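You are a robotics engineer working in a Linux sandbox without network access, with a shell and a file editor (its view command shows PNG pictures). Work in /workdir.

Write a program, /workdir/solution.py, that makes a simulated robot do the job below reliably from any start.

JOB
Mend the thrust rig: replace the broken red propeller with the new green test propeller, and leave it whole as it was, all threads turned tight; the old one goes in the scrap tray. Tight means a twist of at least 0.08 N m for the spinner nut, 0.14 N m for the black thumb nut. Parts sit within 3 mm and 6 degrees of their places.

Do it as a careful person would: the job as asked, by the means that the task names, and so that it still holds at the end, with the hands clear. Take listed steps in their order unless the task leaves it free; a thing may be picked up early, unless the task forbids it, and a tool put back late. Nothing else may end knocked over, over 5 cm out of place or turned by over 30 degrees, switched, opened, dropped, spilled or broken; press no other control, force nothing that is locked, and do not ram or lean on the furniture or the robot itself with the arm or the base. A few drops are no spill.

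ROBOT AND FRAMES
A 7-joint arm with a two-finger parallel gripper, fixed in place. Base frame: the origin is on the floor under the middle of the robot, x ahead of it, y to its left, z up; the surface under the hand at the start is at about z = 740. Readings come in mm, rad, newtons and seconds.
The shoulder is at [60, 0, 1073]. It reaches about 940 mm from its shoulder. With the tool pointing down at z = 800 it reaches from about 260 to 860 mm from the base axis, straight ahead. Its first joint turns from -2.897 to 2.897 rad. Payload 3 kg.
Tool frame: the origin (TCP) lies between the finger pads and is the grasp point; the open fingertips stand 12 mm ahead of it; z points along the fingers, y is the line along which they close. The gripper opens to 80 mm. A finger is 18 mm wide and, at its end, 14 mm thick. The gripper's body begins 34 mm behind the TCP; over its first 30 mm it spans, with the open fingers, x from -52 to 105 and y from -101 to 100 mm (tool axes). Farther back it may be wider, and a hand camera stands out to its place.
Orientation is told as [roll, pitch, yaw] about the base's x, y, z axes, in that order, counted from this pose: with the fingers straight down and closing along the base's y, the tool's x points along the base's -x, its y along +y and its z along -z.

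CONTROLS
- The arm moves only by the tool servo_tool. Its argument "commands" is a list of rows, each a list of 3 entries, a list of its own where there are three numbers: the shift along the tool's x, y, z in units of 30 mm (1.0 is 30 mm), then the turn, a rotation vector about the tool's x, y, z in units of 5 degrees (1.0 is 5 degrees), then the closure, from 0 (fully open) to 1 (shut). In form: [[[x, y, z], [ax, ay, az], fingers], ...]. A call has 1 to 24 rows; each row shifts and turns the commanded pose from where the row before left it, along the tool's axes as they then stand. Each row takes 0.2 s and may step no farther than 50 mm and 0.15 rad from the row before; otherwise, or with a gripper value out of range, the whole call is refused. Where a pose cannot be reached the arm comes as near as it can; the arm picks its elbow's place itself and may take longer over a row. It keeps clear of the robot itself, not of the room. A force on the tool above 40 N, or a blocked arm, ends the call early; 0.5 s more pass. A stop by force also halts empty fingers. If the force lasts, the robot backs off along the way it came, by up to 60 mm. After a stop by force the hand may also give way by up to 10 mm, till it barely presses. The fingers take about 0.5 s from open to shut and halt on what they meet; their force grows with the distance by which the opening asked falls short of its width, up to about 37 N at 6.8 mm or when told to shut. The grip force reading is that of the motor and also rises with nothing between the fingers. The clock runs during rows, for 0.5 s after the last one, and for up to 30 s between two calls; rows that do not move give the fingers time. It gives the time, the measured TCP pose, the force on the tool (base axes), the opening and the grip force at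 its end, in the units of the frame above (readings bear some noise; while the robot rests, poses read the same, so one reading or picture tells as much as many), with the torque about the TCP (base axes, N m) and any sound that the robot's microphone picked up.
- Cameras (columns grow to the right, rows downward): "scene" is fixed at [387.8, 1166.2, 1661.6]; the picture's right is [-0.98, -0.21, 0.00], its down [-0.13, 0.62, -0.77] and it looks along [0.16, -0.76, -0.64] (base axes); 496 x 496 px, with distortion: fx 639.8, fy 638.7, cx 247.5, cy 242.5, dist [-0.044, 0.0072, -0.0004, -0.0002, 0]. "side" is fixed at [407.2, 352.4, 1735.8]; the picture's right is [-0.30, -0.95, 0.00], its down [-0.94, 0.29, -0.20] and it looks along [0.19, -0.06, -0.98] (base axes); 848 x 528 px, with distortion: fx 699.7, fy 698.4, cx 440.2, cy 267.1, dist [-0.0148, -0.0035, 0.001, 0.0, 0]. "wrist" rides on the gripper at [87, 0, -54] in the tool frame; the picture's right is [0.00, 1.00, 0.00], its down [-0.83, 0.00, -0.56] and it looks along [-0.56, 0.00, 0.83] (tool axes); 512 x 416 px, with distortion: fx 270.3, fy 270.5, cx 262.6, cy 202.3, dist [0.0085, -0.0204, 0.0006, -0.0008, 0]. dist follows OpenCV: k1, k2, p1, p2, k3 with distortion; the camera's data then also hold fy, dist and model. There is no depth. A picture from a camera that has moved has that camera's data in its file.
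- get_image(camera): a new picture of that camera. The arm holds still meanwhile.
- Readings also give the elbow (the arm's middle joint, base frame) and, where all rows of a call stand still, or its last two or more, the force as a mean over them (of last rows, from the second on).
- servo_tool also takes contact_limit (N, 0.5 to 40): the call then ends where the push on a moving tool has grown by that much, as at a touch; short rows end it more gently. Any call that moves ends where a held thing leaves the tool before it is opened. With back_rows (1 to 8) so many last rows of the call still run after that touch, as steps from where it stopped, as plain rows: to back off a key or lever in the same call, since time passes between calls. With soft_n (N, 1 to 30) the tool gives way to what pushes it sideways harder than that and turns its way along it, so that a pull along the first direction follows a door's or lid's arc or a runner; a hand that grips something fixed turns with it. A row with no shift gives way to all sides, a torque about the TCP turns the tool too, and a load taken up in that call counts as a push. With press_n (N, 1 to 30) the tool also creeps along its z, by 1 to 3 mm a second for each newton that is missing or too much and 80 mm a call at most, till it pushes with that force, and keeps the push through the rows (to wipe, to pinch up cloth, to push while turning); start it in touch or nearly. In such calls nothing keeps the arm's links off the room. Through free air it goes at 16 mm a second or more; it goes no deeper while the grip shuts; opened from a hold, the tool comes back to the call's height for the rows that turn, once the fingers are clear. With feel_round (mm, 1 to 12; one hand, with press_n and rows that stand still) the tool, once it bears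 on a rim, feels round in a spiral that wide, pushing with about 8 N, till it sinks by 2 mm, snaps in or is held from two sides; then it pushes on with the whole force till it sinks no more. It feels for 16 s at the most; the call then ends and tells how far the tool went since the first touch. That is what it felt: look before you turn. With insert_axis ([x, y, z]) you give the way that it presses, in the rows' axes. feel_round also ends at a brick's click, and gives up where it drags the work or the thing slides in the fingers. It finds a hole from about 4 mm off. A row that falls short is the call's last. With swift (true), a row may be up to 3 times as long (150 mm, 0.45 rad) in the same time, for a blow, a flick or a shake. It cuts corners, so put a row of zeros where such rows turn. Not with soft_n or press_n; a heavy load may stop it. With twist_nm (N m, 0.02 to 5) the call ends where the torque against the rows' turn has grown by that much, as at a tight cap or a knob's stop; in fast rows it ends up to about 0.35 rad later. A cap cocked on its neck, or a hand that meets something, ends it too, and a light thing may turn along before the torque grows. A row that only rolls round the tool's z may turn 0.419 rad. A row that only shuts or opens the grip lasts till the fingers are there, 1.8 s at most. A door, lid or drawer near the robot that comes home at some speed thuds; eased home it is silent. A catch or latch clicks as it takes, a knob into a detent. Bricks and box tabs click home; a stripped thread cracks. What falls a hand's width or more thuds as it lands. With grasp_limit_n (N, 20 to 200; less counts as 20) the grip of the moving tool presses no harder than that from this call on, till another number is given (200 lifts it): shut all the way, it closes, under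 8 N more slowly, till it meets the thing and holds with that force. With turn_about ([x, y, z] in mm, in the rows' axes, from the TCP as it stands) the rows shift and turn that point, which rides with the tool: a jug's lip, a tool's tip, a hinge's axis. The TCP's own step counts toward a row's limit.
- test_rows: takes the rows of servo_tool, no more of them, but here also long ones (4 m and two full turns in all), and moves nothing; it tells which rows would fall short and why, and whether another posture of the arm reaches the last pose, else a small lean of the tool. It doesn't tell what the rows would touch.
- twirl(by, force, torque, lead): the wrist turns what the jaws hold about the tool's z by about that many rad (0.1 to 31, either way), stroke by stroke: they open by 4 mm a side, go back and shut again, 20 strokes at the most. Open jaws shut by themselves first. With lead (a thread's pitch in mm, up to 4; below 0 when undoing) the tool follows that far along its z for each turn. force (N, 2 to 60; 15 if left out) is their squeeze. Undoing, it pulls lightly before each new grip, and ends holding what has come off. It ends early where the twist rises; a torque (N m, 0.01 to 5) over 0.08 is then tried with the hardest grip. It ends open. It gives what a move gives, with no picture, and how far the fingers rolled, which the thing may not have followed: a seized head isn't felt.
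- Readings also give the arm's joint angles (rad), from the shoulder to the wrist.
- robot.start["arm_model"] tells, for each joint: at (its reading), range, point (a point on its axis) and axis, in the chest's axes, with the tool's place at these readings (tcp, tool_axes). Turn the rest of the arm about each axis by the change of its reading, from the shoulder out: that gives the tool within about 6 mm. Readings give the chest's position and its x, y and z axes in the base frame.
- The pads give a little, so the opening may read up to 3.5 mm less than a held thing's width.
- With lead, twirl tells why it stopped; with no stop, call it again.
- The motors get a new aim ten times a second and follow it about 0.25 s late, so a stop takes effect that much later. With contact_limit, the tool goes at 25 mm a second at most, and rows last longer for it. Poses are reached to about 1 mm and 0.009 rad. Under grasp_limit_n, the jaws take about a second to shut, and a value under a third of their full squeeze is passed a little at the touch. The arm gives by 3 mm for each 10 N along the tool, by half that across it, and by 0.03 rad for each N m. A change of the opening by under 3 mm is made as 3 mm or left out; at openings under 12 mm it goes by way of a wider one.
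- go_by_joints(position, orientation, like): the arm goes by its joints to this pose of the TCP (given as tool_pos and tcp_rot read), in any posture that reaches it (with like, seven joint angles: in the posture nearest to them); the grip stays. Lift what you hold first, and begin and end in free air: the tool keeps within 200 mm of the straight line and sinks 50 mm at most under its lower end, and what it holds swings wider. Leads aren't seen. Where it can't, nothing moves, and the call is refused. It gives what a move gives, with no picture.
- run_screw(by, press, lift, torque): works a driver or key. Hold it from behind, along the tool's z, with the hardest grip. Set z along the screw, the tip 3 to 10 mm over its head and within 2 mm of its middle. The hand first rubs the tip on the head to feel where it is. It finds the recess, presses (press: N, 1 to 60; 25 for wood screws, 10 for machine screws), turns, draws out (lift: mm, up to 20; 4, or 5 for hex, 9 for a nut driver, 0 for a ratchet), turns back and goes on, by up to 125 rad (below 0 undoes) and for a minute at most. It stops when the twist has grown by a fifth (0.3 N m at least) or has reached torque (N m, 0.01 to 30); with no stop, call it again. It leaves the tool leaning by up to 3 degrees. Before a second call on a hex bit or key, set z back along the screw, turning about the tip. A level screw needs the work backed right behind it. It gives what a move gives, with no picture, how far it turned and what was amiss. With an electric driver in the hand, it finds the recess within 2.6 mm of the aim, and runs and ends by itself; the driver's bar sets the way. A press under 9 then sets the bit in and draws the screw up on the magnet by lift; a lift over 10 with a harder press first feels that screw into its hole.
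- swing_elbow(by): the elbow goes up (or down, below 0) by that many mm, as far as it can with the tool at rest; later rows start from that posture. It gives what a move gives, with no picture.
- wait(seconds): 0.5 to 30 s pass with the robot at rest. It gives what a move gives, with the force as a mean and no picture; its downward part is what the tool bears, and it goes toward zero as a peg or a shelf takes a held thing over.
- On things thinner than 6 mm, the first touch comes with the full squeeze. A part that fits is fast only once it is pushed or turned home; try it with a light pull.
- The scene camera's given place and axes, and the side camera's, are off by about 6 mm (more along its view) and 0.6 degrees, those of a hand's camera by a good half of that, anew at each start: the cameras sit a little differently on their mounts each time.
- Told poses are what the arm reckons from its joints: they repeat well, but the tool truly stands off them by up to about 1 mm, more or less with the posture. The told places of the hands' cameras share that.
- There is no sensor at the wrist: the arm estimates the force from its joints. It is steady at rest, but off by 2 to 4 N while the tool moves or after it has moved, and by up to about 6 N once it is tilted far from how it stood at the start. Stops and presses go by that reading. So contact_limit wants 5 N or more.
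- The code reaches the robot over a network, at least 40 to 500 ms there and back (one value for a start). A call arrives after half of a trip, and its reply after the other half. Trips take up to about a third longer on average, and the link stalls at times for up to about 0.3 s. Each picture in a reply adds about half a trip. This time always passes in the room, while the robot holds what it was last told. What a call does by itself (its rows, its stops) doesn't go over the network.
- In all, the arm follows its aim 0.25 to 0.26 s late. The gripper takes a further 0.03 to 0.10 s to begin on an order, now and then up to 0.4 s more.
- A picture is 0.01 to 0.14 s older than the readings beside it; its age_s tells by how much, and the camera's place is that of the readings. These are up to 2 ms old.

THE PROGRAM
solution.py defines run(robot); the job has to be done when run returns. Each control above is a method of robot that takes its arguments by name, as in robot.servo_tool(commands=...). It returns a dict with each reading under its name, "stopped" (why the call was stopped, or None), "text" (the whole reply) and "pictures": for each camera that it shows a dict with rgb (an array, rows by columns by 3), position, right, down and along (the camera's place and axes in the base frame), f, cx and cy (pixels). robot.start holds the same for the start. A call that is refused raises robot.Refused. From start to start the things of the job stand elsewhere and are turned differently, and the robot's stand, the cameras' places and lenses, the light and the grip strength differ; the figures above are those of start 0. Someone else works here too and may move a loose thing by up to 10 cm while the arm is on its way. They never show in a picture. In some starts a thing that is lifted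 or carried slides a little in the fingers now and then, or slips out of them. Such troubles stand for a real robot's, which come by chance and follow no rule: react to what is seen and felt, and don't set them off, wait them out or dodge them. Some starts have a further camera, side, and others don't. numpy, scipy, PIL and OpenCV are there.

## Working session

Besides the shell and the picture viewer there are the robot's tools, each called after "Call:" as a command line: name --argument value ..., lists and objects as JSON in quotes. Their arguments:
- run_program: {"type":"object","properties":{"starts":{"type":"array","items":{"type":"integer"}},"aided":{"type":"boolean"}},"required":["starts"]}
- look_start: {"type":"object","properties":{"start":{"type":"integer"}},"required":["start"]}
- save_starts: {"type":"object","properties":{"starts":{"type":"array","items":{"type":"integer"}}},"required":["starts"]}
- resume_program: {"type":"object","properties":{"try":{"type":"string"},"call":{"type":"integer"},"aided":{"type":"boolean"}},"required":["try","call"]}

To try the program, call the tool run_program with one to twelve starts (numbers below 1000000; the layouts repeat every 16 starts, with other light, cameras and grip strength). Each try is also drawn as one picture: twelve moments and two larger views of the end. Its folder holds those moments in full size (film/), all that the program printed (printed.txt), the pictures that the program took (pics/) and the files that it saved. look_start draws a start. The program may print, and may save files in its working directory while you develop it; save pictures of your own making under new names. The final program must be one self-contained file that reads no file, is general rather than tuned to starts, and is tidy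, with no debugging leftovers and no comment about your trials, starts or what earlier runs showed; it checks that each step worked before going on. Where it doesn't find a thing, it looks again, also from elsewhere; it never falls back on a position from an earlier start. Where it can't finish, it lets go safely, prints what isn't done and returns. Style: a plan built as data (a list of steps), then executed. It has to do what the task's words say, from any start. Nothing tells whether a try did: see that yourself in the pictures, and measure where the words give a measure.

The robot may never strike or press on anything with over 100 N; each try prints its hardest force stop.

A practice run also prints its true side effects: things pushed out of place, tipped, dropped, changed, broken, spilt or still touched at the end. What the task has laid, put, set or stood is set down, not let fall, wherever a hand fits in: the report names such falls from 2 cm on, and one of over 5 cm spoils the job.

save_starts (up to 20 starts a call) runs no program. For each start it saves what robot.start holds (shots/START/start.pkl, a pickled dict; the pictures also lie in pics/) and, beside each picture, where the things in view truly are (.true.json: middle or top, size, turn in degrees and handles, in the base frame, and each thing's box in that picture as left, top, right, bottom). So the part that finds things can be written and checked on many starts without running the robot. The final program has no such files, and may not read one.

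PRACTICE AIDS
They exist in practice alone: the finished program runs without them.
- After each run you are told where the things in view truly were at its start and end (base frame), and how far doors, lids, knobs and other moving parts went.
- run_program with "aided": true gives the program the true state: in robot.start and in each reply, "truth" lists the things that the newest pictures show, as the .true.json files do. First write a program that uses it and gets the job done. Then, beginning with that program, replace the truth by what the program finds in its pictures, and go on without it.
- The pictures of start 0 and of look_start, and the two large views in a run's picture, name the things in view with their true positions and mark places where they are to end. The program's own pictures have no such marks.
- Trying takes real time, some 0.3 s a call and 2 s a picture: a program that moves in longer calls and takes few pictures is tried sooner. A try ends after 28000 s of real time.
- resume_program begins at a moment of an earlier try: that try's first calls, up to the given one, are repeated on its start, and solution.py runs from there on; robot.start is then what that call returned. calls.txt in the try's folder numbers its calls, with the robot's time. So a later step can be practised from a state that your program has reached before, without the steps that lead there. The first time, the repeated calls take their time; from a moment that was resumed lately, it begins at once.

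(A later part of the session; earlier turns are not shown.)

```bash
cd /workdir && cat src/a_head.py src/d_job.py | head -520
```

```text
"""Mend the thrust rig: swap the broken red propeller for the green one.

The job is the list PLAN at the end of this file. Lengths are in mm, angles in
rad, places in the base frame. Heights of parts count from the bench top.
"""
from contextlib import suppress
from dataclasses import dataclass
from itertools import product

import cv2
import numpy as np
from scipy import ndimage
from scipy.spatial.transform import Rotation

UP = np.array([0.0, 0.0, 1.0])
NO_TILT = np.zeros(3)

# The rig, as built.
BENCH = 740.0                      # first guess; a touch on the guard sets it right
GUARD_SEAT = 99.0                  # the guard's underside on its posts
GUARD_THICK, GUARD_TALL = 5.0, 22.0
GUARD_RINGS = ((66.0, 70.0), (40.0, 44.0))
BAR_HALF, SPOKE_HALF = 8.0, 2.7
POST_SPAN, STUD_TOP = 82.0, 113.5
HUB_SEAT, HUB_TALL, HUB_WIDE = 66.0, 9.3, 14.0
SHAFT_TOP = 81.7
PLATE_TOP = 6.0
PEG_SEAT = 18.0
TRAY_SIZE, TRAY_FLOOR, TRAY_RIM = (170.0, 110.0), 4.0, 30.0
LEAD = 0.8                         # of all three threads

# Upright solids: x and y of the middle, half length, half width, rounding, bottom, top. The rig's x points back.
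FITTINGS = [(0, 0, 72, 105, 0, 0, PLATE_TOP),
            (-46, -45, 17, 25, 0, 0, 18), (29, 0, 39, 8, 0, 0, 42), (36, 49, 15, 19, 0, 0, 14),
            (0, 0, 0, 0, 19, 28, 46), (0, 0, 0, 0, 15, 46, HUB_SEAT), (0, 0, 0, 0, 3, HUB_SEAT, SHAFT_TOP),
            (0, POST_SPAN, 0, 0, 6.5, 0, STUD_TOP), (0, -POST_SPAN, 0, 0, 6.5, 0, STUD_TOP)]
TRAY = ([(0, 0, TRAY_SIZE[0] / 2, TRAY_SIZE[1] / 2, 0, 0, TRAY_FLOOR)]
        + [(side * TRAY_SIZE[0] / 2, 0, 0, TRAY_SIZE[1] / 2, 2, 0, TRAY_RIM) for side in (1, -1)]
        + [(0, side * TRAY_SIZE[1] / 2, TRAY_SIZE[0] / 2, 0, 2, 0, TRAY_RIM) for side in (1, -1)])
CLUTTER = 38.0                     # the height allowed for whatever else lies on the bench

# The hand, as boxes in its own frame that reach back without end: x from and to, y from and to, the front's z.
HAND = [(-22, 22, -103, 103, -34), (-53, -22, -18, 18, -43), (22, 70, -8, 8, -68), (70, 106, -15, 15, -48),
        (-47, 47, -103, 47, -108), (-110, 110, -110, 110, -148)]
TIP = 12.0                         # fingertips ahead of the TCP
MARGIN = 16.0                      # how much wider than a part the jaws open
PITCH_RANGE = (-0.7, 0.52)         # how far the hand can lean back and ahead with its fingers on the bench
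LIGHT, WRENCH, FIRM = 20, 36, 200  # grip limits: to run a nut down, to pull it up, to carry


class Trouble(Exception):
    """Something went wrong that a step may try again."""


class GiveUp(Exception):
    """The job cannot go on."""


def turn(vector):
    return Rotation.from_rotvec(vector).as_matrix()


def spin(angle):
    return turn(UP * angle)


def heading(angle):
    return np.array([np.cos(angle), np.sin(angle), 0.0])


def at_height(place, z):
    return np.array([place[0], place[1], z], float)


def apart(a, b):
    return float(np.hypot(a[0] - b[0], a[1] - b[1]))


def distances(points, place):
    return np.hypot(points[..., 0] - place[0], points[..., 1] - place[1])


def direction(vector):
    return float(np.arctan2(vector[1], vector[0]))


def nearest_angle(angle, to, period=2 * np.pi):
    return angle + period * np.round((to - angle) / period)


def fill(solids, foot=(0, 0, 0), yaw=0.0):
    """Points all through these solids, set up at `foot`."""
    points = []
    for x, y, long, wide, rounding, bottom, top in solids:
        spans = (-long - rounding, long + rounding), (-wide - rounding, wide + rounding), (bottom, top)
        ticks = [np.linspace(low, high, int((high - low) / 5) + 2) for low, high in spans]
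        grid = np.stack(np.meshgrid(*ticks), -1).reshape(-1, 3)
        beyond = np.linalg.norm(np.maximum(np.abs(grid[:, :2]) - (long, wide), 0), axis=1)
        points.append(grid[beyond <= rounding + 1.5] + (x, y, 0))
    return np.concatenate(points) @ spin(yaw).T + foot


# ---------------------------------------------------------------- the job

@dataclass
class Part:
    name: str
    shape: list                    # upright solids on its foot
    wide: float                    # between the jaws
    tall: float
    middle: float                  # height over its foot at which it shows in a picture
    grip: float                    # height of the TCP over its foot
    seat: float                    # height of its foot on the rig
    reach: float                   # its radius, with the fingers round it
    along: float = 0.0             # its place along the guard's bar
    door: tuple = (-150, 0, 0)     # from its home to where it is carried on and off the rig, in the rig's axes
    across: float = 0.0            # between jaws that stand a quarter turn off, unless it is round
    tight: float = 0.0             # the twist asked for, N m
    lead_in: float = 0.0           # height over its seat at which it rests on the bare thread
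    colour: object = None
    length: float = 0.0
    on_rig: bool = True
    fell: bool = False             # it has slipped from the fingers, and so may lie anyhow
    place: np.ndarray = None       # its foot, where last seen or put
    yaw: float = 0.0
    home: np.ndarray = None        # its foot on the rig
    spot: np.ndarray = None        # the place on the bench that is kept for it
    rise: float = 0.0              # how far a nut stands over its seat
    in_hand: np.ndarray = None     # its foot in the hand's frame
    askew: float = 0.0             # its yaw less the hand's
    lean: np.ndarray = None        # the hand's tilt, at yaw 0, with which it stands upright
    sag: float = 0.0               # how far it may hang below its foot in the hand

    @property
    def at_home(self):
        """On the rig, or lying loose where it belongs."""
        return self.on_rig or apart(self.place, self.home) < 8

    def width(self, askew=None):
        """What comes between the jaws when they stand that much askew."""
        askew = self.askew if askew is None else askew
        return max(self.wide, self.wide * abs(np.cos(askew)) + self.across * abs(np.sin(askew)))


def rig_parts():
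    nut = dict(grip=13.5, reach=26, lead_in=5.0)
    thumb = dict(nut, shape=[(0, 0, 0, 0, 10, 0, 12)], wide=20.0, tall=12.0, middle=8.0, tight=0.14,
                 seat=GUARD_SEAT + GUARD_THICK)
    guard = [(0, 0, 0, 0, 70, 0, GUARD_THICK), (0, 0, 83, 0, BAR_HALF, 0, GUARD_THICK), (0, 0, 8, 0, 9, 0, GUARD_TALL)]
    blades = dict(shape=[(0, 0, 55, 0, 9, 0, 10)], wide=HUB_WIDE, tall=HUB_TALL, middle=5.0, grip=13.7,
                  seat=HUB_SEAT, reach=65, across=40.0)
    parts = [Part('near thumb nut', along=-POST_SPAN, door=(-46, -46, 0), **thumb),
             Part('far thumb nut', along=POST_SPAN, door=(-90, 0, 0), **thumb),
             Part('guard', guard, wide=17.5, tall=GUARD_TALL, middle=3.0, grip=19.0, seat=GUARD_SEAT, reach=92,
                  across=34.0),
             Part('spinner nut', [(0, 0, 0, 0, 7.5, 0, 21)], wide=15.0, tall=21.0, middle=15.0, seat=75.8,
                  door=(-150, 60, 0), tight=0.08, **nut),
             Part('red propeller', colour=redness, length=104, **blades),
             Part('green propeller', colour=greenness, length=127, on_rig=False, **blades)]
    return {part.name: part for part in parts}


class Job:
    CLEAR = 165.0                  # height of the TCP at which the hand clears the rig
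    CONE = 0.45                    # half of a stroke that swings the leaning hand round a nut

    def __init__(self, robot):
        self.arm = Arm(robot)
        self.cameras = [name for name in ('side', 'scene') if name in robot.start['pictures']]
        self.parts = rig_parts()
        self.guard, self.spinner = self.parts['guard'], self.parts['spinner nut']
        self.propellers = [part for part in self.parts.values() if part.colour]
        self.nuts = [part for part in self.parts.values() if part.tight]
        self.bench = BENCH
        self.rig = self.tray = self.held = None
        self.away = None           # the bearing from the rig's front to its back
        self.blade_yaw = None      # how the old blades stood
        self.grid = self.bare = self.clutter = None
        self.before = None         # pictures of the rig, and the nuts as they lay in them
        self.vain_grips = []

    # ------------------------------------------------------------ getting about

    def level(self, place, height):
        return at_height(place, self.bench + height)

    def over(self, place, tilt):
        """Where a hand that backs out of `place` along its own axis is clear of the rig, however it is rolled."""
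        back, clear = turn(tilt) @ UP, self.CLEAR + 60 * max(np.linalg.norm(tilt) - 0.15, 0)
        return place + back * max(self.bench + clear - place[2], 0) / back[2]

    def rise(self):
        arm = self.arm
        over = self.over(arm.aim, arm.tilt)
        if arm.place[2] < over[2] - 3:
            arm.creep(over) if np.linalg.norm(arm.tilt) > 0.2 else arm.run(arm.path(over, step=25))

    def travel(self, place, yaw, tilt=None):
        """Out, across, and slowly in along the hand's axis to `place`."""
        arm = self.arm
        self.rise()
        arm.sync()
        if tilt is None:
            tilt = max(arm.lean(place), arm.lean(self.over(place, NO_TILT)), key=np.linalg.norm)
        over, rows = self.over(place, tilt), []
        if abs(yaw - arm.yaw) > 1.5 and arm.can_turn(arm.aim, yaw):
            rows = arm.path(arm.aim, tilt=arm.lean(arm.aim)) + arm.roll(yaw)
        arm.run(rows + arm.path(over, yaw, tilt) + arm.rest())
        arm.square_elbow()
        if place[2] < over[2]:
            if np.linalg.norm(arm.place - over) + 100 * np.linalg.norm(arm.measured()[2] - tilt) > 12:
                raise Trouble('the arm does not get over its goal')
            arm.creep(place)

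    def solids(self, but):
        """Points all through the rig, the tray and the parts other than `but`."""
        things = [(FITTINGS, self.level(self.rig.place, 0), self.away),
                  (TRAY, self.level(self.tray.place, 0), self.tray.yaw)] if self.tray else []
        things += [(part.shape, part.place, part.yaw) for part in self.parts.values() if part is not but]
        return np.concatenate([fill(*thing) for thing in things])

    def clear_height(self, solids, place, yaw, tilt):
        """The least height of the TCP at which the hand and the held part pass over all that is there."""
        part = self.held
        foot = orientation(yaw, tilt) @ part.in_hand
        solids = solids[distances(solids, place) < 220]
        on_wood = self.room(part, place) > part.reach + 6 and np.linalg.norm(tilt) < 0.2
        ground = np.max(solids[distances(solids, place + foot) < part.reach + 6, 2] - self.bench,
                        initial=3 if on_wood else CLUTTER)
        least, height = ground + 7 + 0.5 * part.tall + part.sag - foot[2], self.CLEAR
        while height > least:
            gap = hand_gaps(solids, self.level(place, height), yaw, tilt, part.width()).min()
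            if gap < 9:
                break
            height -= gap - 7
        return max(height, least)

    def door(self, part):
        return part.home + spin(self.away) @ part.door

    def carry(self, place, yaw, tilt):
        """Take the held part to over `place`, no higher than things require, so that a fall would be short."""
        arm, part, rows = self.arm, self.held, []
        solids = self.solids(part)
        arm.sync()
        while arm.aim[2] < self.bench + self.clear_height(solids, arm.aim, arm.yaw, arm.tilt) - 12:
            rows += arm.path(arm.back(14), step=20)
        by_door = (apart(arm.aim, part.home) < 20) != (apart(place, part.home) < 20)
        stops = np.array([arm.aim] + [self.door(part)] * by_door + [place])
        marks = np.cumsum([0] + [apart(*leg) + 0.01 for leg in zip(stops, stops[1:])])
        leans = spin(-arm.yaw) @ arm.tilt, spin(-yaw) @ tilt
        count = max(marks[-1] / 14, (abs(yaw - arm.yaw) + np.linalg.norm(leans[1] - leans[0])) / 0.13)
        way = []
        for share in np.linspace(0, 1, int(count) + 2):
            turned = arm.yaw + (yaw - arm.yaw) * share
            way.append((np.array([np.interp(share * marks[-1], marks, axis) for axis in stops.T]),
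                        turned, spin(turned) @ (leans[0] + (leans[1] - leans[0]) * share)))
        heights = [self.clear_height(solids, *pose) for pose in way]
        for (point, *axes), height in zip(way[1:], np.maximum(heights[:-1], heights[1:])):
            if abs(self.bench + height - arm.aim[2]) > 4:
                rows += arm.path(self.level(arm.aim, height), step=20)
            rows += arm.path(self.level(point, height), *axes, step=20)
        arm.run(rows + arm.rest())
        self.check_hold()

    def roomiest(self, part, choices, shut=False):
        """Of the poses (place, yaw, tilt, cost) at a part, the one in reach where the hand is least hemmed in."""
        arm = self.arm
        choices = [(place, yaw, tilt, cost) for place, yaw, tilt, cost in choices if arm.can_turn(place, yaw)
                   and arm.reaches(place, tilt) and arm.reaches(self.over(place, tilt), tilt)]
        if not choices:
            raise Trouble(f'the {part.name} is out of reach')
        clouds = [points[distances(points, choices[0][0]) < 300] for points in (self.solids(part), self.clutter)]

        def hemmed_in(place, yaw, tilt, cost):
            opening = 0 if shut else part.width(None if self.held else part.yaw - yaw) + MARGIN
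            known, other = (hand_gaps(points[points[:, 2] > place[2] - hover(tilt) + 1], place, yaw, tilt, opening)
                            for points in clouds)
            if known[:len(HAND)].min() < 1.5:
                return np.inf
            return cost + np.sum(400 * np.exp(-known / 2) + 60 * np.exp(-other / 2))

        costs = [hemmed_in(*choice) for choice in choices]
        if min(costs) == np.inf:
            raise Trouble(f'there is no room for the hand at the {part.name}')
        return choices[np.argmin(costs)][:3]

    def yaws_along(self, place, yaw):
        """The hand's yaws along a line, each with a cost that favours the camera on the robot's side."""
        bearing = self.arm.bearing(place)
        choices = nearest_angle(yaw, bearing, np.pi) + np.pi * np.arange(-1, 2)
        return [(one, 2 * abs(one - bearing - 0.3)) for one in choices]

    # ------------------------------------------------------------ looking for things

    def look_at(self, place, height, yaw=None):
        """A picture from the hand, with `place` well in front of the fingers."""
        yaw = self.arm.bearing(place) if yaw is None else yaw
        self.travel(self.level(place - heading(yaw) * height / 7, height), yaw)
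        return self.arm.look()

    def lookouts(self):
        """Pictures from high over the bench, beginning near the rig."""
        arm = self.arm
        first = arm.bearing(self.rig.place if self.rig else arm.place)
        for radius, aside in ((480, 0), (480, -0.55), (480, 0.55), (620, 0), (620, -0.5), (380, -1.1), (380, 1.1)):
            self.travel(self.level(arm.shoulder + heading(first + aside) * radius, 310), first + aside)
            yield arm.look()

    def overviews(self):
        """Pictures of the rig from two fixed places before it."""
        self.rise()
        self.arm.run(self.arm.jaws(80))
        for before, height in ((90, 175), (170, 330)):
            self.travel(self.level(self.rig.place - heading(self.away) * before, height), self.away)
            yield self.arm.look()

    def confirm(self, find, height, hint):
        """Look at a likely place from close by, and follow up what shows near it."""
        for _ in range(3):
            if hint is None or apart(hint, self.arm.shoulder) > 880:
                break
            at_rig = self.away is not None and apart(hint, self.rig.place) < 150
            view = self.look_at(hint, 190 + max(height - 40, 0), self.away if at_rig else None)
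            seen = find(view, self.level(hint, height), 130)
            if seen and apart(seen.place, hint) < 30:
                seen.eye = view.eye
                return seen
            hint = seen and seen.place
        return None

    def search(self, name, find, height, last=None):
        """Find a thing: where it was, else with the room's cameras, else from all over the bench."""
        def hints():
            yield last
            middle = self.level(self.rig.place if self.rig else self.arm.place, height)
            for camera in self.cameras:
                yield find(self.arm.look(camera), middle, 600)
            for view in self.lookouts():
                yield find(view, self.level(self.arm.place + heading(self.arm.yaw) * 60, height), 350)

        for hint in filter(None, hints()):
            seen = self.confirm(find, height, hint.place)
            if seen:
                return seen
        raise Trouble(f'the {name} is not to be seen')

    def finder(self, part):
        if part is self.guard:
            return find_guard
        if part.colour:
            return lambda *where: find_propeller(*where, part.colour, part.length, self.rig.place)
        solids = self.solids(part)
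        others = self.clutter[distances(self.clutter, self.rig.place) > 200]

        def find(view, centre, half):
            found = [one for one in find_nuts(view, centre, half, bool(part.along), solids)
                     if distances(others, one.place).min(initial=99) > 6 or apart(one.place, part.place) < 15]
            return min(found, key=lambda one: apart(one.place, part.place if half > 200 else centre), default=None)
        return find

    def note_scene(self):
        """Keep pictures of the rig, by which a nut that falls can be told from all else."""
        self.before = list(self.overviews()), [fill(nut.shape, nut.place) for nut in self.nuts]

    def find_fallen(self, part):
        """Look for a part that may have come down on or near the rig."""
        plate, find = self.level(self.rig.place, PLATE_TOP + 4), self.finder(part)
        for old, view in zip(self.before[0], self.overviews()):
            if part is self.guard:
                seen = find_leaning_guard(view, self.level(plate - heading(self.away) * 70, 0), self.away + np.pi)
            elif part.colour:
                seen = find(view, plate, 160)
            else:
                seen = self.find_fallen_nut(part, old, view)
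            if seen:
                seen.eye = view.eye if seen.eye is None else seen.eye
                return seen
        return None

    def find_fallen_nut(self, nut, old, view):
        """A change on bare wood has to look like the nut; on anything else it is taken on trust, for a while."""
        solids = self.solids(nut)
        ignored = self.before[1] + [fill(other.shape, other.place) for other in self.nuts if other is not nut]
        for change in find_changes(old, view, self.level(self.rig.place, PLATE_TOP + 4), np.concatenate(ignored)):
            if distances(solids, change.place).min() > 20:
                seen = self.confirm(self.finder(nut), nut.middle, change.place)
                if seen:
                    return seen
            elif sum(apart(place, change.place) < 20 for place, _, _ in self.vain_grips) < 4:
                return change
        return None

    def seek(self, part):
        find, height = self.finder(part), part.place[2] - self.bench + part.middle
        seen = self.confirm(find, height, part.place)
        if part.fell and (not seen or apart(seen.place, self.rig.place) < 175):
            fallen = self.find_fallen(part)
            if fallen and (not seen or part is self.guard or apart(fallen.place, seen.place) > 15):
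                seen = fallen
        seen = seen or self.search(part.name, find, height)
        part.place, part.yaw = at_height(seen.place, part.place[2]), seen.yaw
        return seen

    def come_close(self, part, seen, yaw, over):
        """Stand `over` the bench above a loose part, and see that it is still there."""
        for _ in range(3):
            last, seen = seen, self.finder(part)(self.look_at(seen.place, over, yaw), seen.place, 40)
            if seen is None or apart(seen.place, part.place) > 15:
                break
            if apart(seen.place, last.place) < 7:
                return seen
        raise Trouble(f'the {part.name} is not where it was seen')

    # ------------------------------------------------------------ holding and letting go

    def shut_on(self, part, force=FIRM):
        if abs(self.arm.grip(force) - part.width()) > 3.5:
            raise Trouble(f'the jaws did not get the {part.name}')

    def check_hold(self):
        part = self.held
        if part and self.arm.empty:
            self.note_left(part, fell=True)
            raise Trouble(f'the {part.name} slipped from the fingers')

    def note_left(self, part, fell=False):
        arm = self.arm
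        part.place, part.yaw = self.level(arm.place + arm.axes @ part.in_hand, 0), arm.yaw + part.askew
        part.fell, self.held = part.fell or fell, None

    def lift(self, part, foot, by, sag=0.0):
        """Draw a gripped part straight up, off whatever its foot stands on."""
        arm = self.arm
        _, yaw, tilt = arm.measured()
        part.in_hand, part.lean, part.sag = arm.axes.T @ (foot - arm.place) * [1, 0, 1], spin(-yaw) @ tilt, sag
        if arm.send(arm.path(arm.aim + UP * by, step=2.0), contact_limit=11 if part.tight else 18) and not arm.empty:
            part.on_rig = part.at_home and not sag
            raise Trouble(f'the {part.name} sticks')
        self.held, part.on_rig = part, False
        self.check_hold()

    def let_go(self, part):
        arm = self.arm
        arm.run(arm.jaws(max(arm.opening, part.wide) + 14) + arm.rest())
        self.held = None
        arm.sync()
        arm.creep(arm.back(part.tall + 14))

    def lower_onto(self, part, place, yaws):
        """Bring the held part, upright and at the best of the (yaw, cost), down till it stands at `place`."""
        arm, choices = self.arm, []
        for yaw, cost in yaws:
            tilt = spin(yaw) @ part.lean
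            pose = place - orientation(yaw, tilt) @ part.in_hand
            choices.append((pose, yaw, max(tilt, arm.lean(pose), key=np.linalg.norm), cost))
        try:
            pose, yaw, tilt = self.roomiest(part, choices)
        except Trouble:
            self.shun(place, 20)
            raise
        self.carry(pose, yaw, tilt)
        if arm.aim[2] > pose[2] + 18 + part.sag:
            arm.creep(pose + UP * (14 + part.sag))
        height = arm.touch(place[2] + TIP - 3)
        self.check_hold()
        if height is None or height > pose[2] + 4 + 0.35 * part.tall + part.sag:
            self.shun(place, 20)
            part.sag += 5
            raise Trouble(f'the {part.name} did not come to stand')

    def set_aside(self, part):
        """Stand the held part on its spot, or on another if something has come to lie there."""
        if part.spot is None or self.room(part, part.spot) < part.reach + 4:
            part.spot = self.free_spot(part)
        self.lower_onto(part, part.spot, [(self.arm.yaw + more, 3 * abs(more)) for more in np.arange(-16, 17) * 0.2])
        self.note_left(part)
        self.let_go(part)

    def recover(self):
        """After a trouble: keep what is safely held, leave all else, and get clear."""
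        arm = self.arm
        arm.sync()
        if self.held and arm.empty:
            self.note_left(self.held, fell=True)
        if self.held:
            arm.send(arm.path(arm.back(20), step=5.0), contact_limit=20)
        else:
            arm.send(arm.jaws(min(max(arm.opening + 8, 30), 80)) + arm.rest())
            arm.send(arm.path(self.over(arm.aim, arm.tilt), step=5.0), contact_limit=20)

    def stand_down(self):
        """Put down whatever is held, on a free spot or else right below, and take the hand up."""
        for last_resort in (False, False, True):
            try:
                self.recover()
                if self.held and last_resort:
                    self.arm.send(self.arm.path(self.level(self.arm.aim, TIP), step=5.0), contact_limit=6)
                    self.let_go(self.held)
                elif self.held:
                    self.set_aside(self.held)
                return self.rise()
            except Exception as trouble:
                print(f'standing down: {trouble}')

    # ------------------------------------------------------------ the rig and the bench

    def find_rig(self):
        self.arm.run(self.arm.jaws(80))
        self.rig = self.search('rig', find_guard, GUARD_SEAT + 3)

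    def measure_rig(self):
        """Feel the guard's height, then find its place and the camera's mount from four sides."""
        arm, rough = self.arm, self.rig
        bearing = arm.bearing(rough.place)
        views = [self.look_at(rough.place - heading(bearing) * 60, 260)]
        for quarter in range(4):
            self.travel(self.level(rough.place, 175), bearing - 1.5 + quarter * np.pi / 2)
            views.append(arm.look())
        rough.place = self.level(rough.place, GUARD_SEAT)
```

```bash
cd /workdir && sed -n 419,800p src/d_job.py
```

```text
        rough = calibrate(views, rough)[1]
        if rough.score < 0.35:
            self.rig = None
            self.find_rig()
            raise Trouble('the guard does not show clearly')
        yaw = nearest_angle(rough.yaw + np.pi / 2, bearing + 0.8, np.pi)
        self.bench = self.feel_top(rough.place + UP * GUARD_TALL, yaw) - GUARD_SEAT - GUARD_TALL
        arm.run(arm.jaws(80))
        rough.place = self.level(rough.place, GUARD_SEAT)
        arm.mount, self.rig = calibrate(views, rough)
        self.rig.yaw = nearest_angle(self.rig.yaw, bearing, np.pi)
        self.away = nearest_angle(self.rig.yaw + np.pi / 2, bearing, np.pi)
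        for part in self.parts.values():
            part.home = self.level(self.rig.place + heading(self.rig.yaw) * part.along, part.seat)
            part.place, part.yaw = part.home, self.rig.yaw

    def feel_top(self, top, yaw):
        """The height of a flat top near `top`, felt with the shut fingers."""
        arm = self.arm
        arm.run(arm.jaws(0))
        self.travel(top + UP * (TIP + 9), yaw)
        height = arm.touch(top[2] + TIP - 8)
        tilt = np.linalg.norm(arm.tilt)
        self.rise()
        if height is None:
            raise Trouble('the fingers felt nothing where they should')
        return height - TIP - (9 * tilt if tilt > 0.02 else 0)

    def survey_bench(self):
        """Find the spare parts, chart the bare wood before the rig and keep a spot on it for each part."""
        rig, green = self.rig, self.parts['green propeller']
        self.bare = seen = False
        for along in (100, -180):
            view = self.look_at(rig.place + heading(rig.yaw) * along - heading(self.away) * 240, 320, self.away)
            wood, known = self.chart_wood(view)
            self.bare, seen = self.bare | wood, seen | known
        behind = (self.grid - rig.place) @ heading(self.away)
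        taken = ndimage.binary_opening(seen & ~self.bare) & (distances(self.grid, rig.place) > 135)
        taken[1::2], taken[:, 1::2] = False, False
        self.clutter = np.concatenate([self.grid[taken & ((height <= CLUTTER) | (behind > 130))] + UP * height
                                       for height in (12, 25, CLUTTER, 70, 110)])
        spare = self.search(green.name, self.finder(green), PEG_SEAT + green.middle)
        green.place, green.yaw = self.level(spare.place, PEG_SEAT), spare.yaw
        self.bare &= behind < 0
        self.shun(green.place, 50)
        self.seek_tray()
        for part in sorted(self.parts.values(), key=lambda one: -one.reach):
            if not part.colour:
                part.spot = self.free_spot(part)

    def seek_tray(self):
        self.tray = self.search('scrap tray', lambda *where: find_tray(*where, self.rig.place), TRAY_RIM - 8, self.tray)
        return self.tray

    def chart_wood(self, view):
        """Which cells of the bench's grid show bare wood, and which show at all."""
        chart = Chart(view, self.level(self.rig.place, 0), 520, 4.0)
        self.grid = chart.points
        wood = ndimage.binary_closing(wooden(chart) & (chart.rgb[..., 0] > 0.45 * wood_tone(chart)[1]))
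        return wood, ndimage.binary_erosion(chart.known, iterations=2)

    def check_spot(self, part):
        """Take whatever has come to lie near the part's spot off the chart of bare wood."""
        wood, known = self.chart_wood(self.look_at(part.spot, 220))
        for other in self.parts.values():
            if not other.on_rig:
                known &= distances(self.grid, other.place) > other.reach
        self.bare &= wood | ~known | (distances(self.grid, part.spot) > part.reach + 30)

    def shun(self, place, radius):
        self.bare &= distances(self.grid, place) > radius

    def room(self, part, place):
        """How far the bare wood reaches round `place`, up to the other loose parts."""
        gaps = [apart(place, other.place) - other.reach + 10 for other in self.parts.values()
                if other is not part and not other.on_rig]
        return min([distances(self.grid[~self.bare], place).min()] + gaps)

    def free_spot(self, part):
        """Bare wood in easy reach, clear of the rig, the way to it, the edges and the other parts and their spots."""
        spare = ndimage.distance_transform_edt(self.bare) * 4.0 - part.reach
        for other in self.parts.values():
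            taken = other.spot if other.on_rig else other.place
            if other is not part and taken is not None:
                spare = np.minimum(spare, distances(self.grid, taken) - other.reach - part.reach)
        reach, away = distances(self.grid, self.arm.shoulder), distances(self.grid, self.rig.place)
        in_the_way = np.maximum(part.reach + 90 - distances(self.grid, self.door(self.guard)), 0)
        worth = np.minimum(spare, 40) + 3 * np.minimum(spare - 12, 0) - 0.1 * away - in_the_way
        worth[(reach < 370) | (reach > 730) | (away < (190 if part is self.guard else 215)) | (spare < 0)] = -np.inf
        if not np.isfinite(worth.max()):
            raise Trouble(f'there is no room for the {part.name}')
        return self.grid[np.unravel_index(np.argmax(worth), worth.shape)]

    # ------------------------------------------------------------ picking parts up

    def hold(self, part):
        """Have the part in hand, wherever it lies by now; a propeller squarely by its hub."""
        if self.held is part and not (part.colour and part.fell and part.sag):
            self.check_hold()
        elif part is self.guard:
            self.pick_guard()
        elif part.colour:
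            self.pick_propeller(part)
        elif part.at_home:
            self.unscrew(part)
        else:
            self.grab(part, self.seek(part))

    def miss(self, part, what):
        """A loose part that is not where it belongs after all has to be sought."""
        if not part.on_rig and part.at_home:
            part.place = self.level(self.door(part), 0)
        return Trouble(f'the {part.name} {what}')

    def reach_for(self, part, seen, grips, shut=False):
        """Bring the fingertips down round a part that lies anyhow, or shut onto its top; returns its foot.

        Of the grips (yaw, pitch, cost) the roomiest is taken, and one that came to nothing is not soon taken again.
        """
        arm, solids = self.arm, self.solids(part)

        def ground(place):
            under = solids[distances(solids, place) < 4, 2] - self.bench
            top = under[under < HUB_SEAT - 5].max(initial=0)
            return self.level(place, top if top < 25 else PLATE_TOP)

        sight = seen.place - seen.eye
        foot = ground(seen.place + sight * (ground(seen.place)[2] + part.middle - seen.place[2]) / sight[2])
        choices = []
        for (yaw, pitch, cost), higher in product(grips, (part.tall,) if shut else (0, PLATE_TOP - 1)):
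            tilt = pitched(yaw, pitch)
            place = foot + UP * (hover(tilt) + higher) - heading(yaw) * 3 * np.sin(pitch)
            again = sum(apart(place, at) < 15 and abs(yaw - at_yaw) < 0.5 and np.linalg.norm(tilt - at_tilt) < 0.2
                        for at, at_yaw, at_tilt in self.vain_grips)
            choices.append((place, yaw, tilt, cost + 6 * higher + 40 * again))
        place, yaw, tilt = self.roomiest(part, choices, shut)
        self.vain_grips.append((place, yaw, tilt))
        self.rise()
        arm.run(arm.jaws(0 if shut else part.width(part.yaw - yaw) + MARGIN))
        self.travel(place + turn(tilt) @ UP * 14, yaw, tilt)
        arm.send(arm.path(place + turn(tilt) @ UP * 2, step=1.5) + arm.rest(), contact_limit=7)
        arm.touch(self.bench + hover(tilt))
        return foot

    def free_grips(self, seen, askew=None):
        """Grips at all pitches, and at all yaws or else at these angles to the part's line."""
        bearing = self.arm.bearing(seen.place)
        yaws = ([(seen.yaw + half * np.pi + off, 60 * abs(off)) for half in range(-2, 4) for off in askew] if askew
                else [(bearing + more, 0) for more in np.arange(*TWIST_RANGE, 0.2)])
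        return [(yaw, pitch, cost + 20 * abs(pitch) + abs(yaw - bearing))
                for yaw, cost in yaws for pitch in (*PITCH_RANGE, -0.6, -0.45, -0.3, -0.15, 0, 0.15, 0.35)]

    def grab(self, part, seen, grips=None):
        """Pick up a part as it lies; blades that stand over a fallen spinner are first turned aside."""
        for blades in self.propellers:
            if blades.on_rig and part is self.spinner and apart(seen.place, blades.home) < blades.reach:
                self.set_blades(blades, self.rig.yaw)
        grips = grips or self.free_grips(seen, part.colour and (0, -0.35, 0.35, -0.7, 0.7))
        foot = self.reach_for(part, seen, grips)
        if not 1.5 < self.arm.grip(LIGHT) < part.wide + 10:
            raise Trouble(f'the jaws did not get the {part.name}')
        self.lift(part, foot, 8, sag=0.25 * part.reach)
        if part.tight and abs(self.arm.opening - part.wide) < 1.5:
            self.arm.grip(FIRM)
        self.vain_grips.clear()

    def draw(self, part, seen, way):
        """Press the shut fingertips on a propeller and draw it along the bench."""
        arm = self.arm
        foot = self.reach_for(part, seen, self.free_grips(seen), shut=True)
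        arm.send(arm.rest(5) + arm.path(arm.aim + way, step=4.0), press_n=7, insert_axis=(-arm.axes[2]).tolist())
        arm.sync()
        part.place = self.level(foot + way, 0)

    def lay_free(self, part):
        """See that a loose part lies on open wood, with room for the hand all round."""
        back = heading(self.away)
        for _ in range(4):
            if part.at_home and not self.held:
                self.hold(part)
            if self.held:
                self.set_aside(part)
            seen = self.seek(part)
            at_rig = apart(seen.place, self.rig.place) < (135 if part.colour else 205)
            by_post = min(apart(seen.place, nut.home) for nut in self.nuts) < 120
            if not (at_rig or by_post or self.room(part, seen.place) < 25 or self.arm.lean(part.place).any()):
                return seen
            if at_rig and part.colour:
                self.draw(part, seen, back * np.dot(self.door(part) - seen.place - back * 10, back))
            else:
                self.grab(part, seen)
        raise Trouble(f'the {part.name} does not lie free')

    def lay_flat(self, part):
        """Feel whether a fallen propeller lies flat; one that stands on edge is drawn sideways to topple it."""
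        for _ in range(4):
            seen = self.lay_free(part)
            top = self.feel_top(self.level(seen.place, part.wide), self.arm.bearing(seen.place))
            if top < self.bench + part.tall + 2.5:
                return seen
            aside = heading(seen.yaw + np.pi / 2) * 30
            self.draw(part, seen, max(aside, -aside, key=lambda way: self.room(part, seen.place + way)))
        raise Trouble(f'the {part.name} does not lie flat')

    def tip_over(self, nut, yaw):
        """Turn the nut's side that faces along `yaw` downward; returns the way that its top faces then.

        The hand has to lean for that. Where it has no room to, the nut is first swivelled on the bench.
        """
        seen = self.seek(nut)
        arm, pose = self.arm, nut.place + UP * nut.grip
        grips = [(yaw + swivel + np.pi * half, PITCH_RANGE[1 - half % 2], 10 * abs(swivel))
                 for swivel in np.arange(-3, 4) * np.pi / 4 for half in range(-3, 4)]
        _, best, tilt = self.roomiest(nut, [(pose, one, pitched(one, pitch), cost) for one, pitch, cost in grips])
        pitch = np.dot(tilt, pitched(best, 1))
        swivel = nearest_angle(best + np.pi * (pitch < 0) - yaw, 0)
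        if abs(swivel) > 0.1:
            arm.run(arm.jaws(nut.wide + MARGIN))
            self.travel(pose, nearest_angle(yaw, arm.bearing(pose) + 0.8 - swivel / 2, np.pi))
            arm.grip(LIGHT)
            arm.run(arm.roll(arm.yaw + swivel, sweep=0.2) + arm.jaws(nut.wide + MARGIN) + arm.rest())
            seen = self.seek(nut)
        self.grab(nut, seen, [(best, pitch, 0)])
        nut.lean = pitched(0, sum(PITCH_RANGE)) - nut.lean
        nut.in_hand = orientation(0, nut.lean).T @ -UP * hover(nut.lean)
        self.set_aside(nut)
        return self.arm.yaw + np.pi * (np.dot(nut.lean, pitched(0, 1)) > 0)

    def stand_up(self, nut):
        """Turn a lying nut square to the jaws, feel which end of the spinner is its foot, and tip it onto that."""
        arm, pose = self.arm, nut.place + UP * nut.grip
        yaws = arm.bearing(pose) - 0.4 + np.arange(4) * np.pi / 4
        arm.run(arm.jaws(46))
        self.travel(pose, yaws[0])
        for yaw in yaws:
            arm.run(arm.jaws(46) + arm.roll(yaw) + arm.rest())
            if arm.grip(LIGHT) < min(nut.wide, nut.tall) + 1.3:
                break
        if nut.along:
            yaw += np.pi / 2
        else:
            arm.run(arm.jaws(30) + arm.path(pose + heading(yaw) * 15, step=8.0) + arm.rest())
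            yaw += np.pi * (arm.grip(LIGHT) < 13.3)
        arm.run(arm.jaws(34) + arm.rest())
        self.tip_over(nut, yaw)

    def turn_over(self, nut):
        yaw = self.arm.bearing(nut.place)
        for _ in range(2):
            yaw = self.tip_over(nut, yaw)

    def centre_nut(self, nut):
        """Two grips at right angles bring a nut that stands on open wood onto the hand's axis."""
        arm = self.arm
        for _ in range(4):
            seen = self.lay_free(nut)
            bearing, either = arm.bearing(seen.place), nut.place + UP * (nut.tall + nut.wide) / 2
            if not nut.fell or -1.8 < self.feel_top(either, bearing) - self.bench - nut.tall < 3:
                break
            self.stand_up(nut)
        else:
            raise Trouble(f'the {nut.name} does not stand up')
        facing = np.clip(nearest_angle(direction(self.rig.place - seen.place), bearing), bearing - 1.5, bearing + 1.5)
        foot = self.level(self.come_close(nut, seen, facing + np.pi / 2, 75).place, 0)
        arm.run(arm.jaws(nut.wide + 24) + arm.path(foot + UP * (nut.tall + TIP + 8), step=20))
        arm.creep(foot + UP * nut.grip)
        arm.settle(foot + UP * nut.grip, facing + np.pi / 2, NO_TILT, within=0.7)
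        self.shut_on(nut, LIGHT)
        first = arm.place
        arm.run(arm.jaws(nut.wide + MARGIN) + arm.roll(facing) + arm.rest())
        self.shut_on(nut, LIGHT)
        ahead = arm.axes[:, 0] * [1, 1, 0]
        foot = self.level(arm.place + ahead * np.dot(first - arm.place, ahead), 0)
        lean = np.linalg.norm(self.thread_tilt(nut, cone=True))
        if lean:
            tilt = pitched(arm.yaw, lean)
            pose = self.nut_pose(nut, foot, tilt)
            arm.run(arm.jaws(nut.wide + 6) + arm.path(arm.aim + pose - arm.place, tilt=tilt, step=2.0) + arm.rest())
            arm.settle(pose, arm.yaw, tilt)
        self.shut_on(nut)
        self.lift(nut, foot, 8)

    def grip_top(self, part, foot, yaw, slant=NO_TILT):
        """From close above, shut the jaws on the guard's block or on a hub."""
        arm, up = self.arm, turn(slant) @ UP
        pose = foot + up * part.grip
        tilt = slant if slant.any() else arm.lean(pose)
        near = pose + up * max(24, np.dot(arm.aim - pose, up) - 70)
        arm.run(arm.jaws(part.width() + MARGIN) + arm.path(near, yaw, tilt))
        arm.creep(pose)
        arm.settle(pose, yaw, tilt, within=0.4)
        self.shut_on(part)

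    def pick_guard(self):
        """Grip the guard's block, square to the guard, which may lean on something after a fall."""
        arm, guard = self.arm, self.guard
        if guard.at_home:
            place, axes = guard.home, spin(self.rig.yaw)
            yaw = nearest_angle(self.rig.yaw, arm.bearing(place) + 0.8, np.pi)
            self.travel(self.level(place, self.CLEAR), yaw)
            view = arm.look()
        else:
            seen = self.seek(guard)
            up = turn(seen.tilt) @ UP
            pose = seen.place + up * (guard.grip - guard.middle)
            tilt = max(seen.tilt, arm.lean(pose), key=np.linalg.norm)
            yaw = self.roomiest(guard, [(pose, one, tilt, cost + 30 * askew) for askew in (0, np.pi / 2)
                                        for one, cost in self.yaws_along(pose, seen.yaw - askew)])[1]
            self.travel(pose + up * 90 - heading(yaw) * 16, yaw, tilt)
            view = arm.look()
            seen = find_guard(view, seen.place, 40, seen.tilt) or seen
            place, axes = seen.place - up * guard.middle, turn(seen.tilt) @ spin(seen.yaw)
        doubt = 20 if guard.fell else 1
        foot, axes, share = locate_guard(view, place, axes, [5, 5, 0.3 * doubt], [0.005 * doubt, 0.005 * doubt, 0.1])
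        if share < (0.18 if guard.fell else 0.3):
            raise self.miss(guard, 'does not show clearly')
        bar, slant = yaw_and_tilt(axes @ HAND_DOWN, yaw)
        if np.linalg.norm(slant) < 0.04:
            slant = NO_TILT
        if abs(foot[2] - place[2]) < 2:
            foot = at_height(foot, place[2])
        yaw = nearest_angle(bar, yaw, np.pi / 2)
        guard.askew = nearest_angle(bar - yaw, 0.5, np.pi)
        self.grip_top(guard, foot, yaw, slant)
        self.lift(guard, foot, 20, sag=guard.reach * np.linalg.norm(slant))
        guard.lean = NO_TILT

    def blades_on_shaft(self, part):
        """The yaw of the hand that grips the propeller on the shaft."""
        bearing = self.arm.bearing(part.home)
        for aside in (0, 1.5):
            seen = self.finder(part)(self.look_at(part.home, self.CLEAR, bearing + aside), part.home + UP * 5, 10)
            if seen is not None and apart(seen.place, part.home) < 20:
                part.yaw = nearest_angle(seen.yaw, bearing + 0.8, np.pi)
                return part.yaw
        raise self.miss(part, 'does not show on the shaft')

    def set_blades(self, part, line):
        """Turn a propeller that sits loose on the shaft till its blades lie along `line`."""
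        arm = self.arm
        for _ in range(4):
            yaw = self.blades_on_shaft(part)
            off = nearest_angle(line - yaw, 0, np.pi)
            if abs(off) < 0.04:
                return
            self.grip_top(part, part.home, yaw)
            arm.run(arm.roll(arm.yaw + off, sweep=0.05) + arm.rest())
            self.let_go(part)
        raise Trouble(f'the blades of the {part.name} do not stay in line')

    def pick_propeller(self, part):
        """Grip the hub across the blades."""
        if part.at_home:
            foot, yaw = part.home, self.blades_on_shaft(part)
        else:
            seen = self.lay_flat(part) if part.fell else self.seek(part)
            pose = part.place + UP * part.grip
            yaws = self.yaws_along(pose, seen.yaw)
            yaw = self.roomiest(part, [(pose, one, self.arm.lean(pose), cost) for one, cost in yaws])[1]
            seen = self.come_close(part, seen, yaw, 125)
            yaw = nearest_angle(seen.yaw, yaw, np.pi)
            foot = self.locate_hub(part, seen, yaw)
            if foot[2] > self.bench + TRAY_FLOOR + 1:
                self.shun(foot, 50)
        self.grip_top(part, foot, yaw)
        self.lift(part, foot, 20 if part.at_home else 14)

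    def locate_hub(self, part, seen, yaw):
        """The foot of a loose propeller's hub, from its bore as seen from two sides."""
        arm = self.arm
        across = yaw + np.pi / 2 * np.sign(arm.bearing(seen.place) + 0.3 - yaw)
        top = seen.place + UP * (HUB_TALL - part.middle)
        weight, pull = np.zeros((3, 3)), np.zeros(3)
        for side in (across, yaw):
            arm.run(arm.roll(side))
            arm.creep(self.level(seen.place - heading(side) * 20, 88))
            view = arm.look()
            bore = find_hole(view, top, 14)
            if bore is None:
                raise Trouble(f'the hub of the {part.name} does not show')
            ray = (bore.place - view.eye) / np.linalg.norm(bore.place - view.eye)
            sideways = np.eye(3) - np.outer(ray, ray)
```

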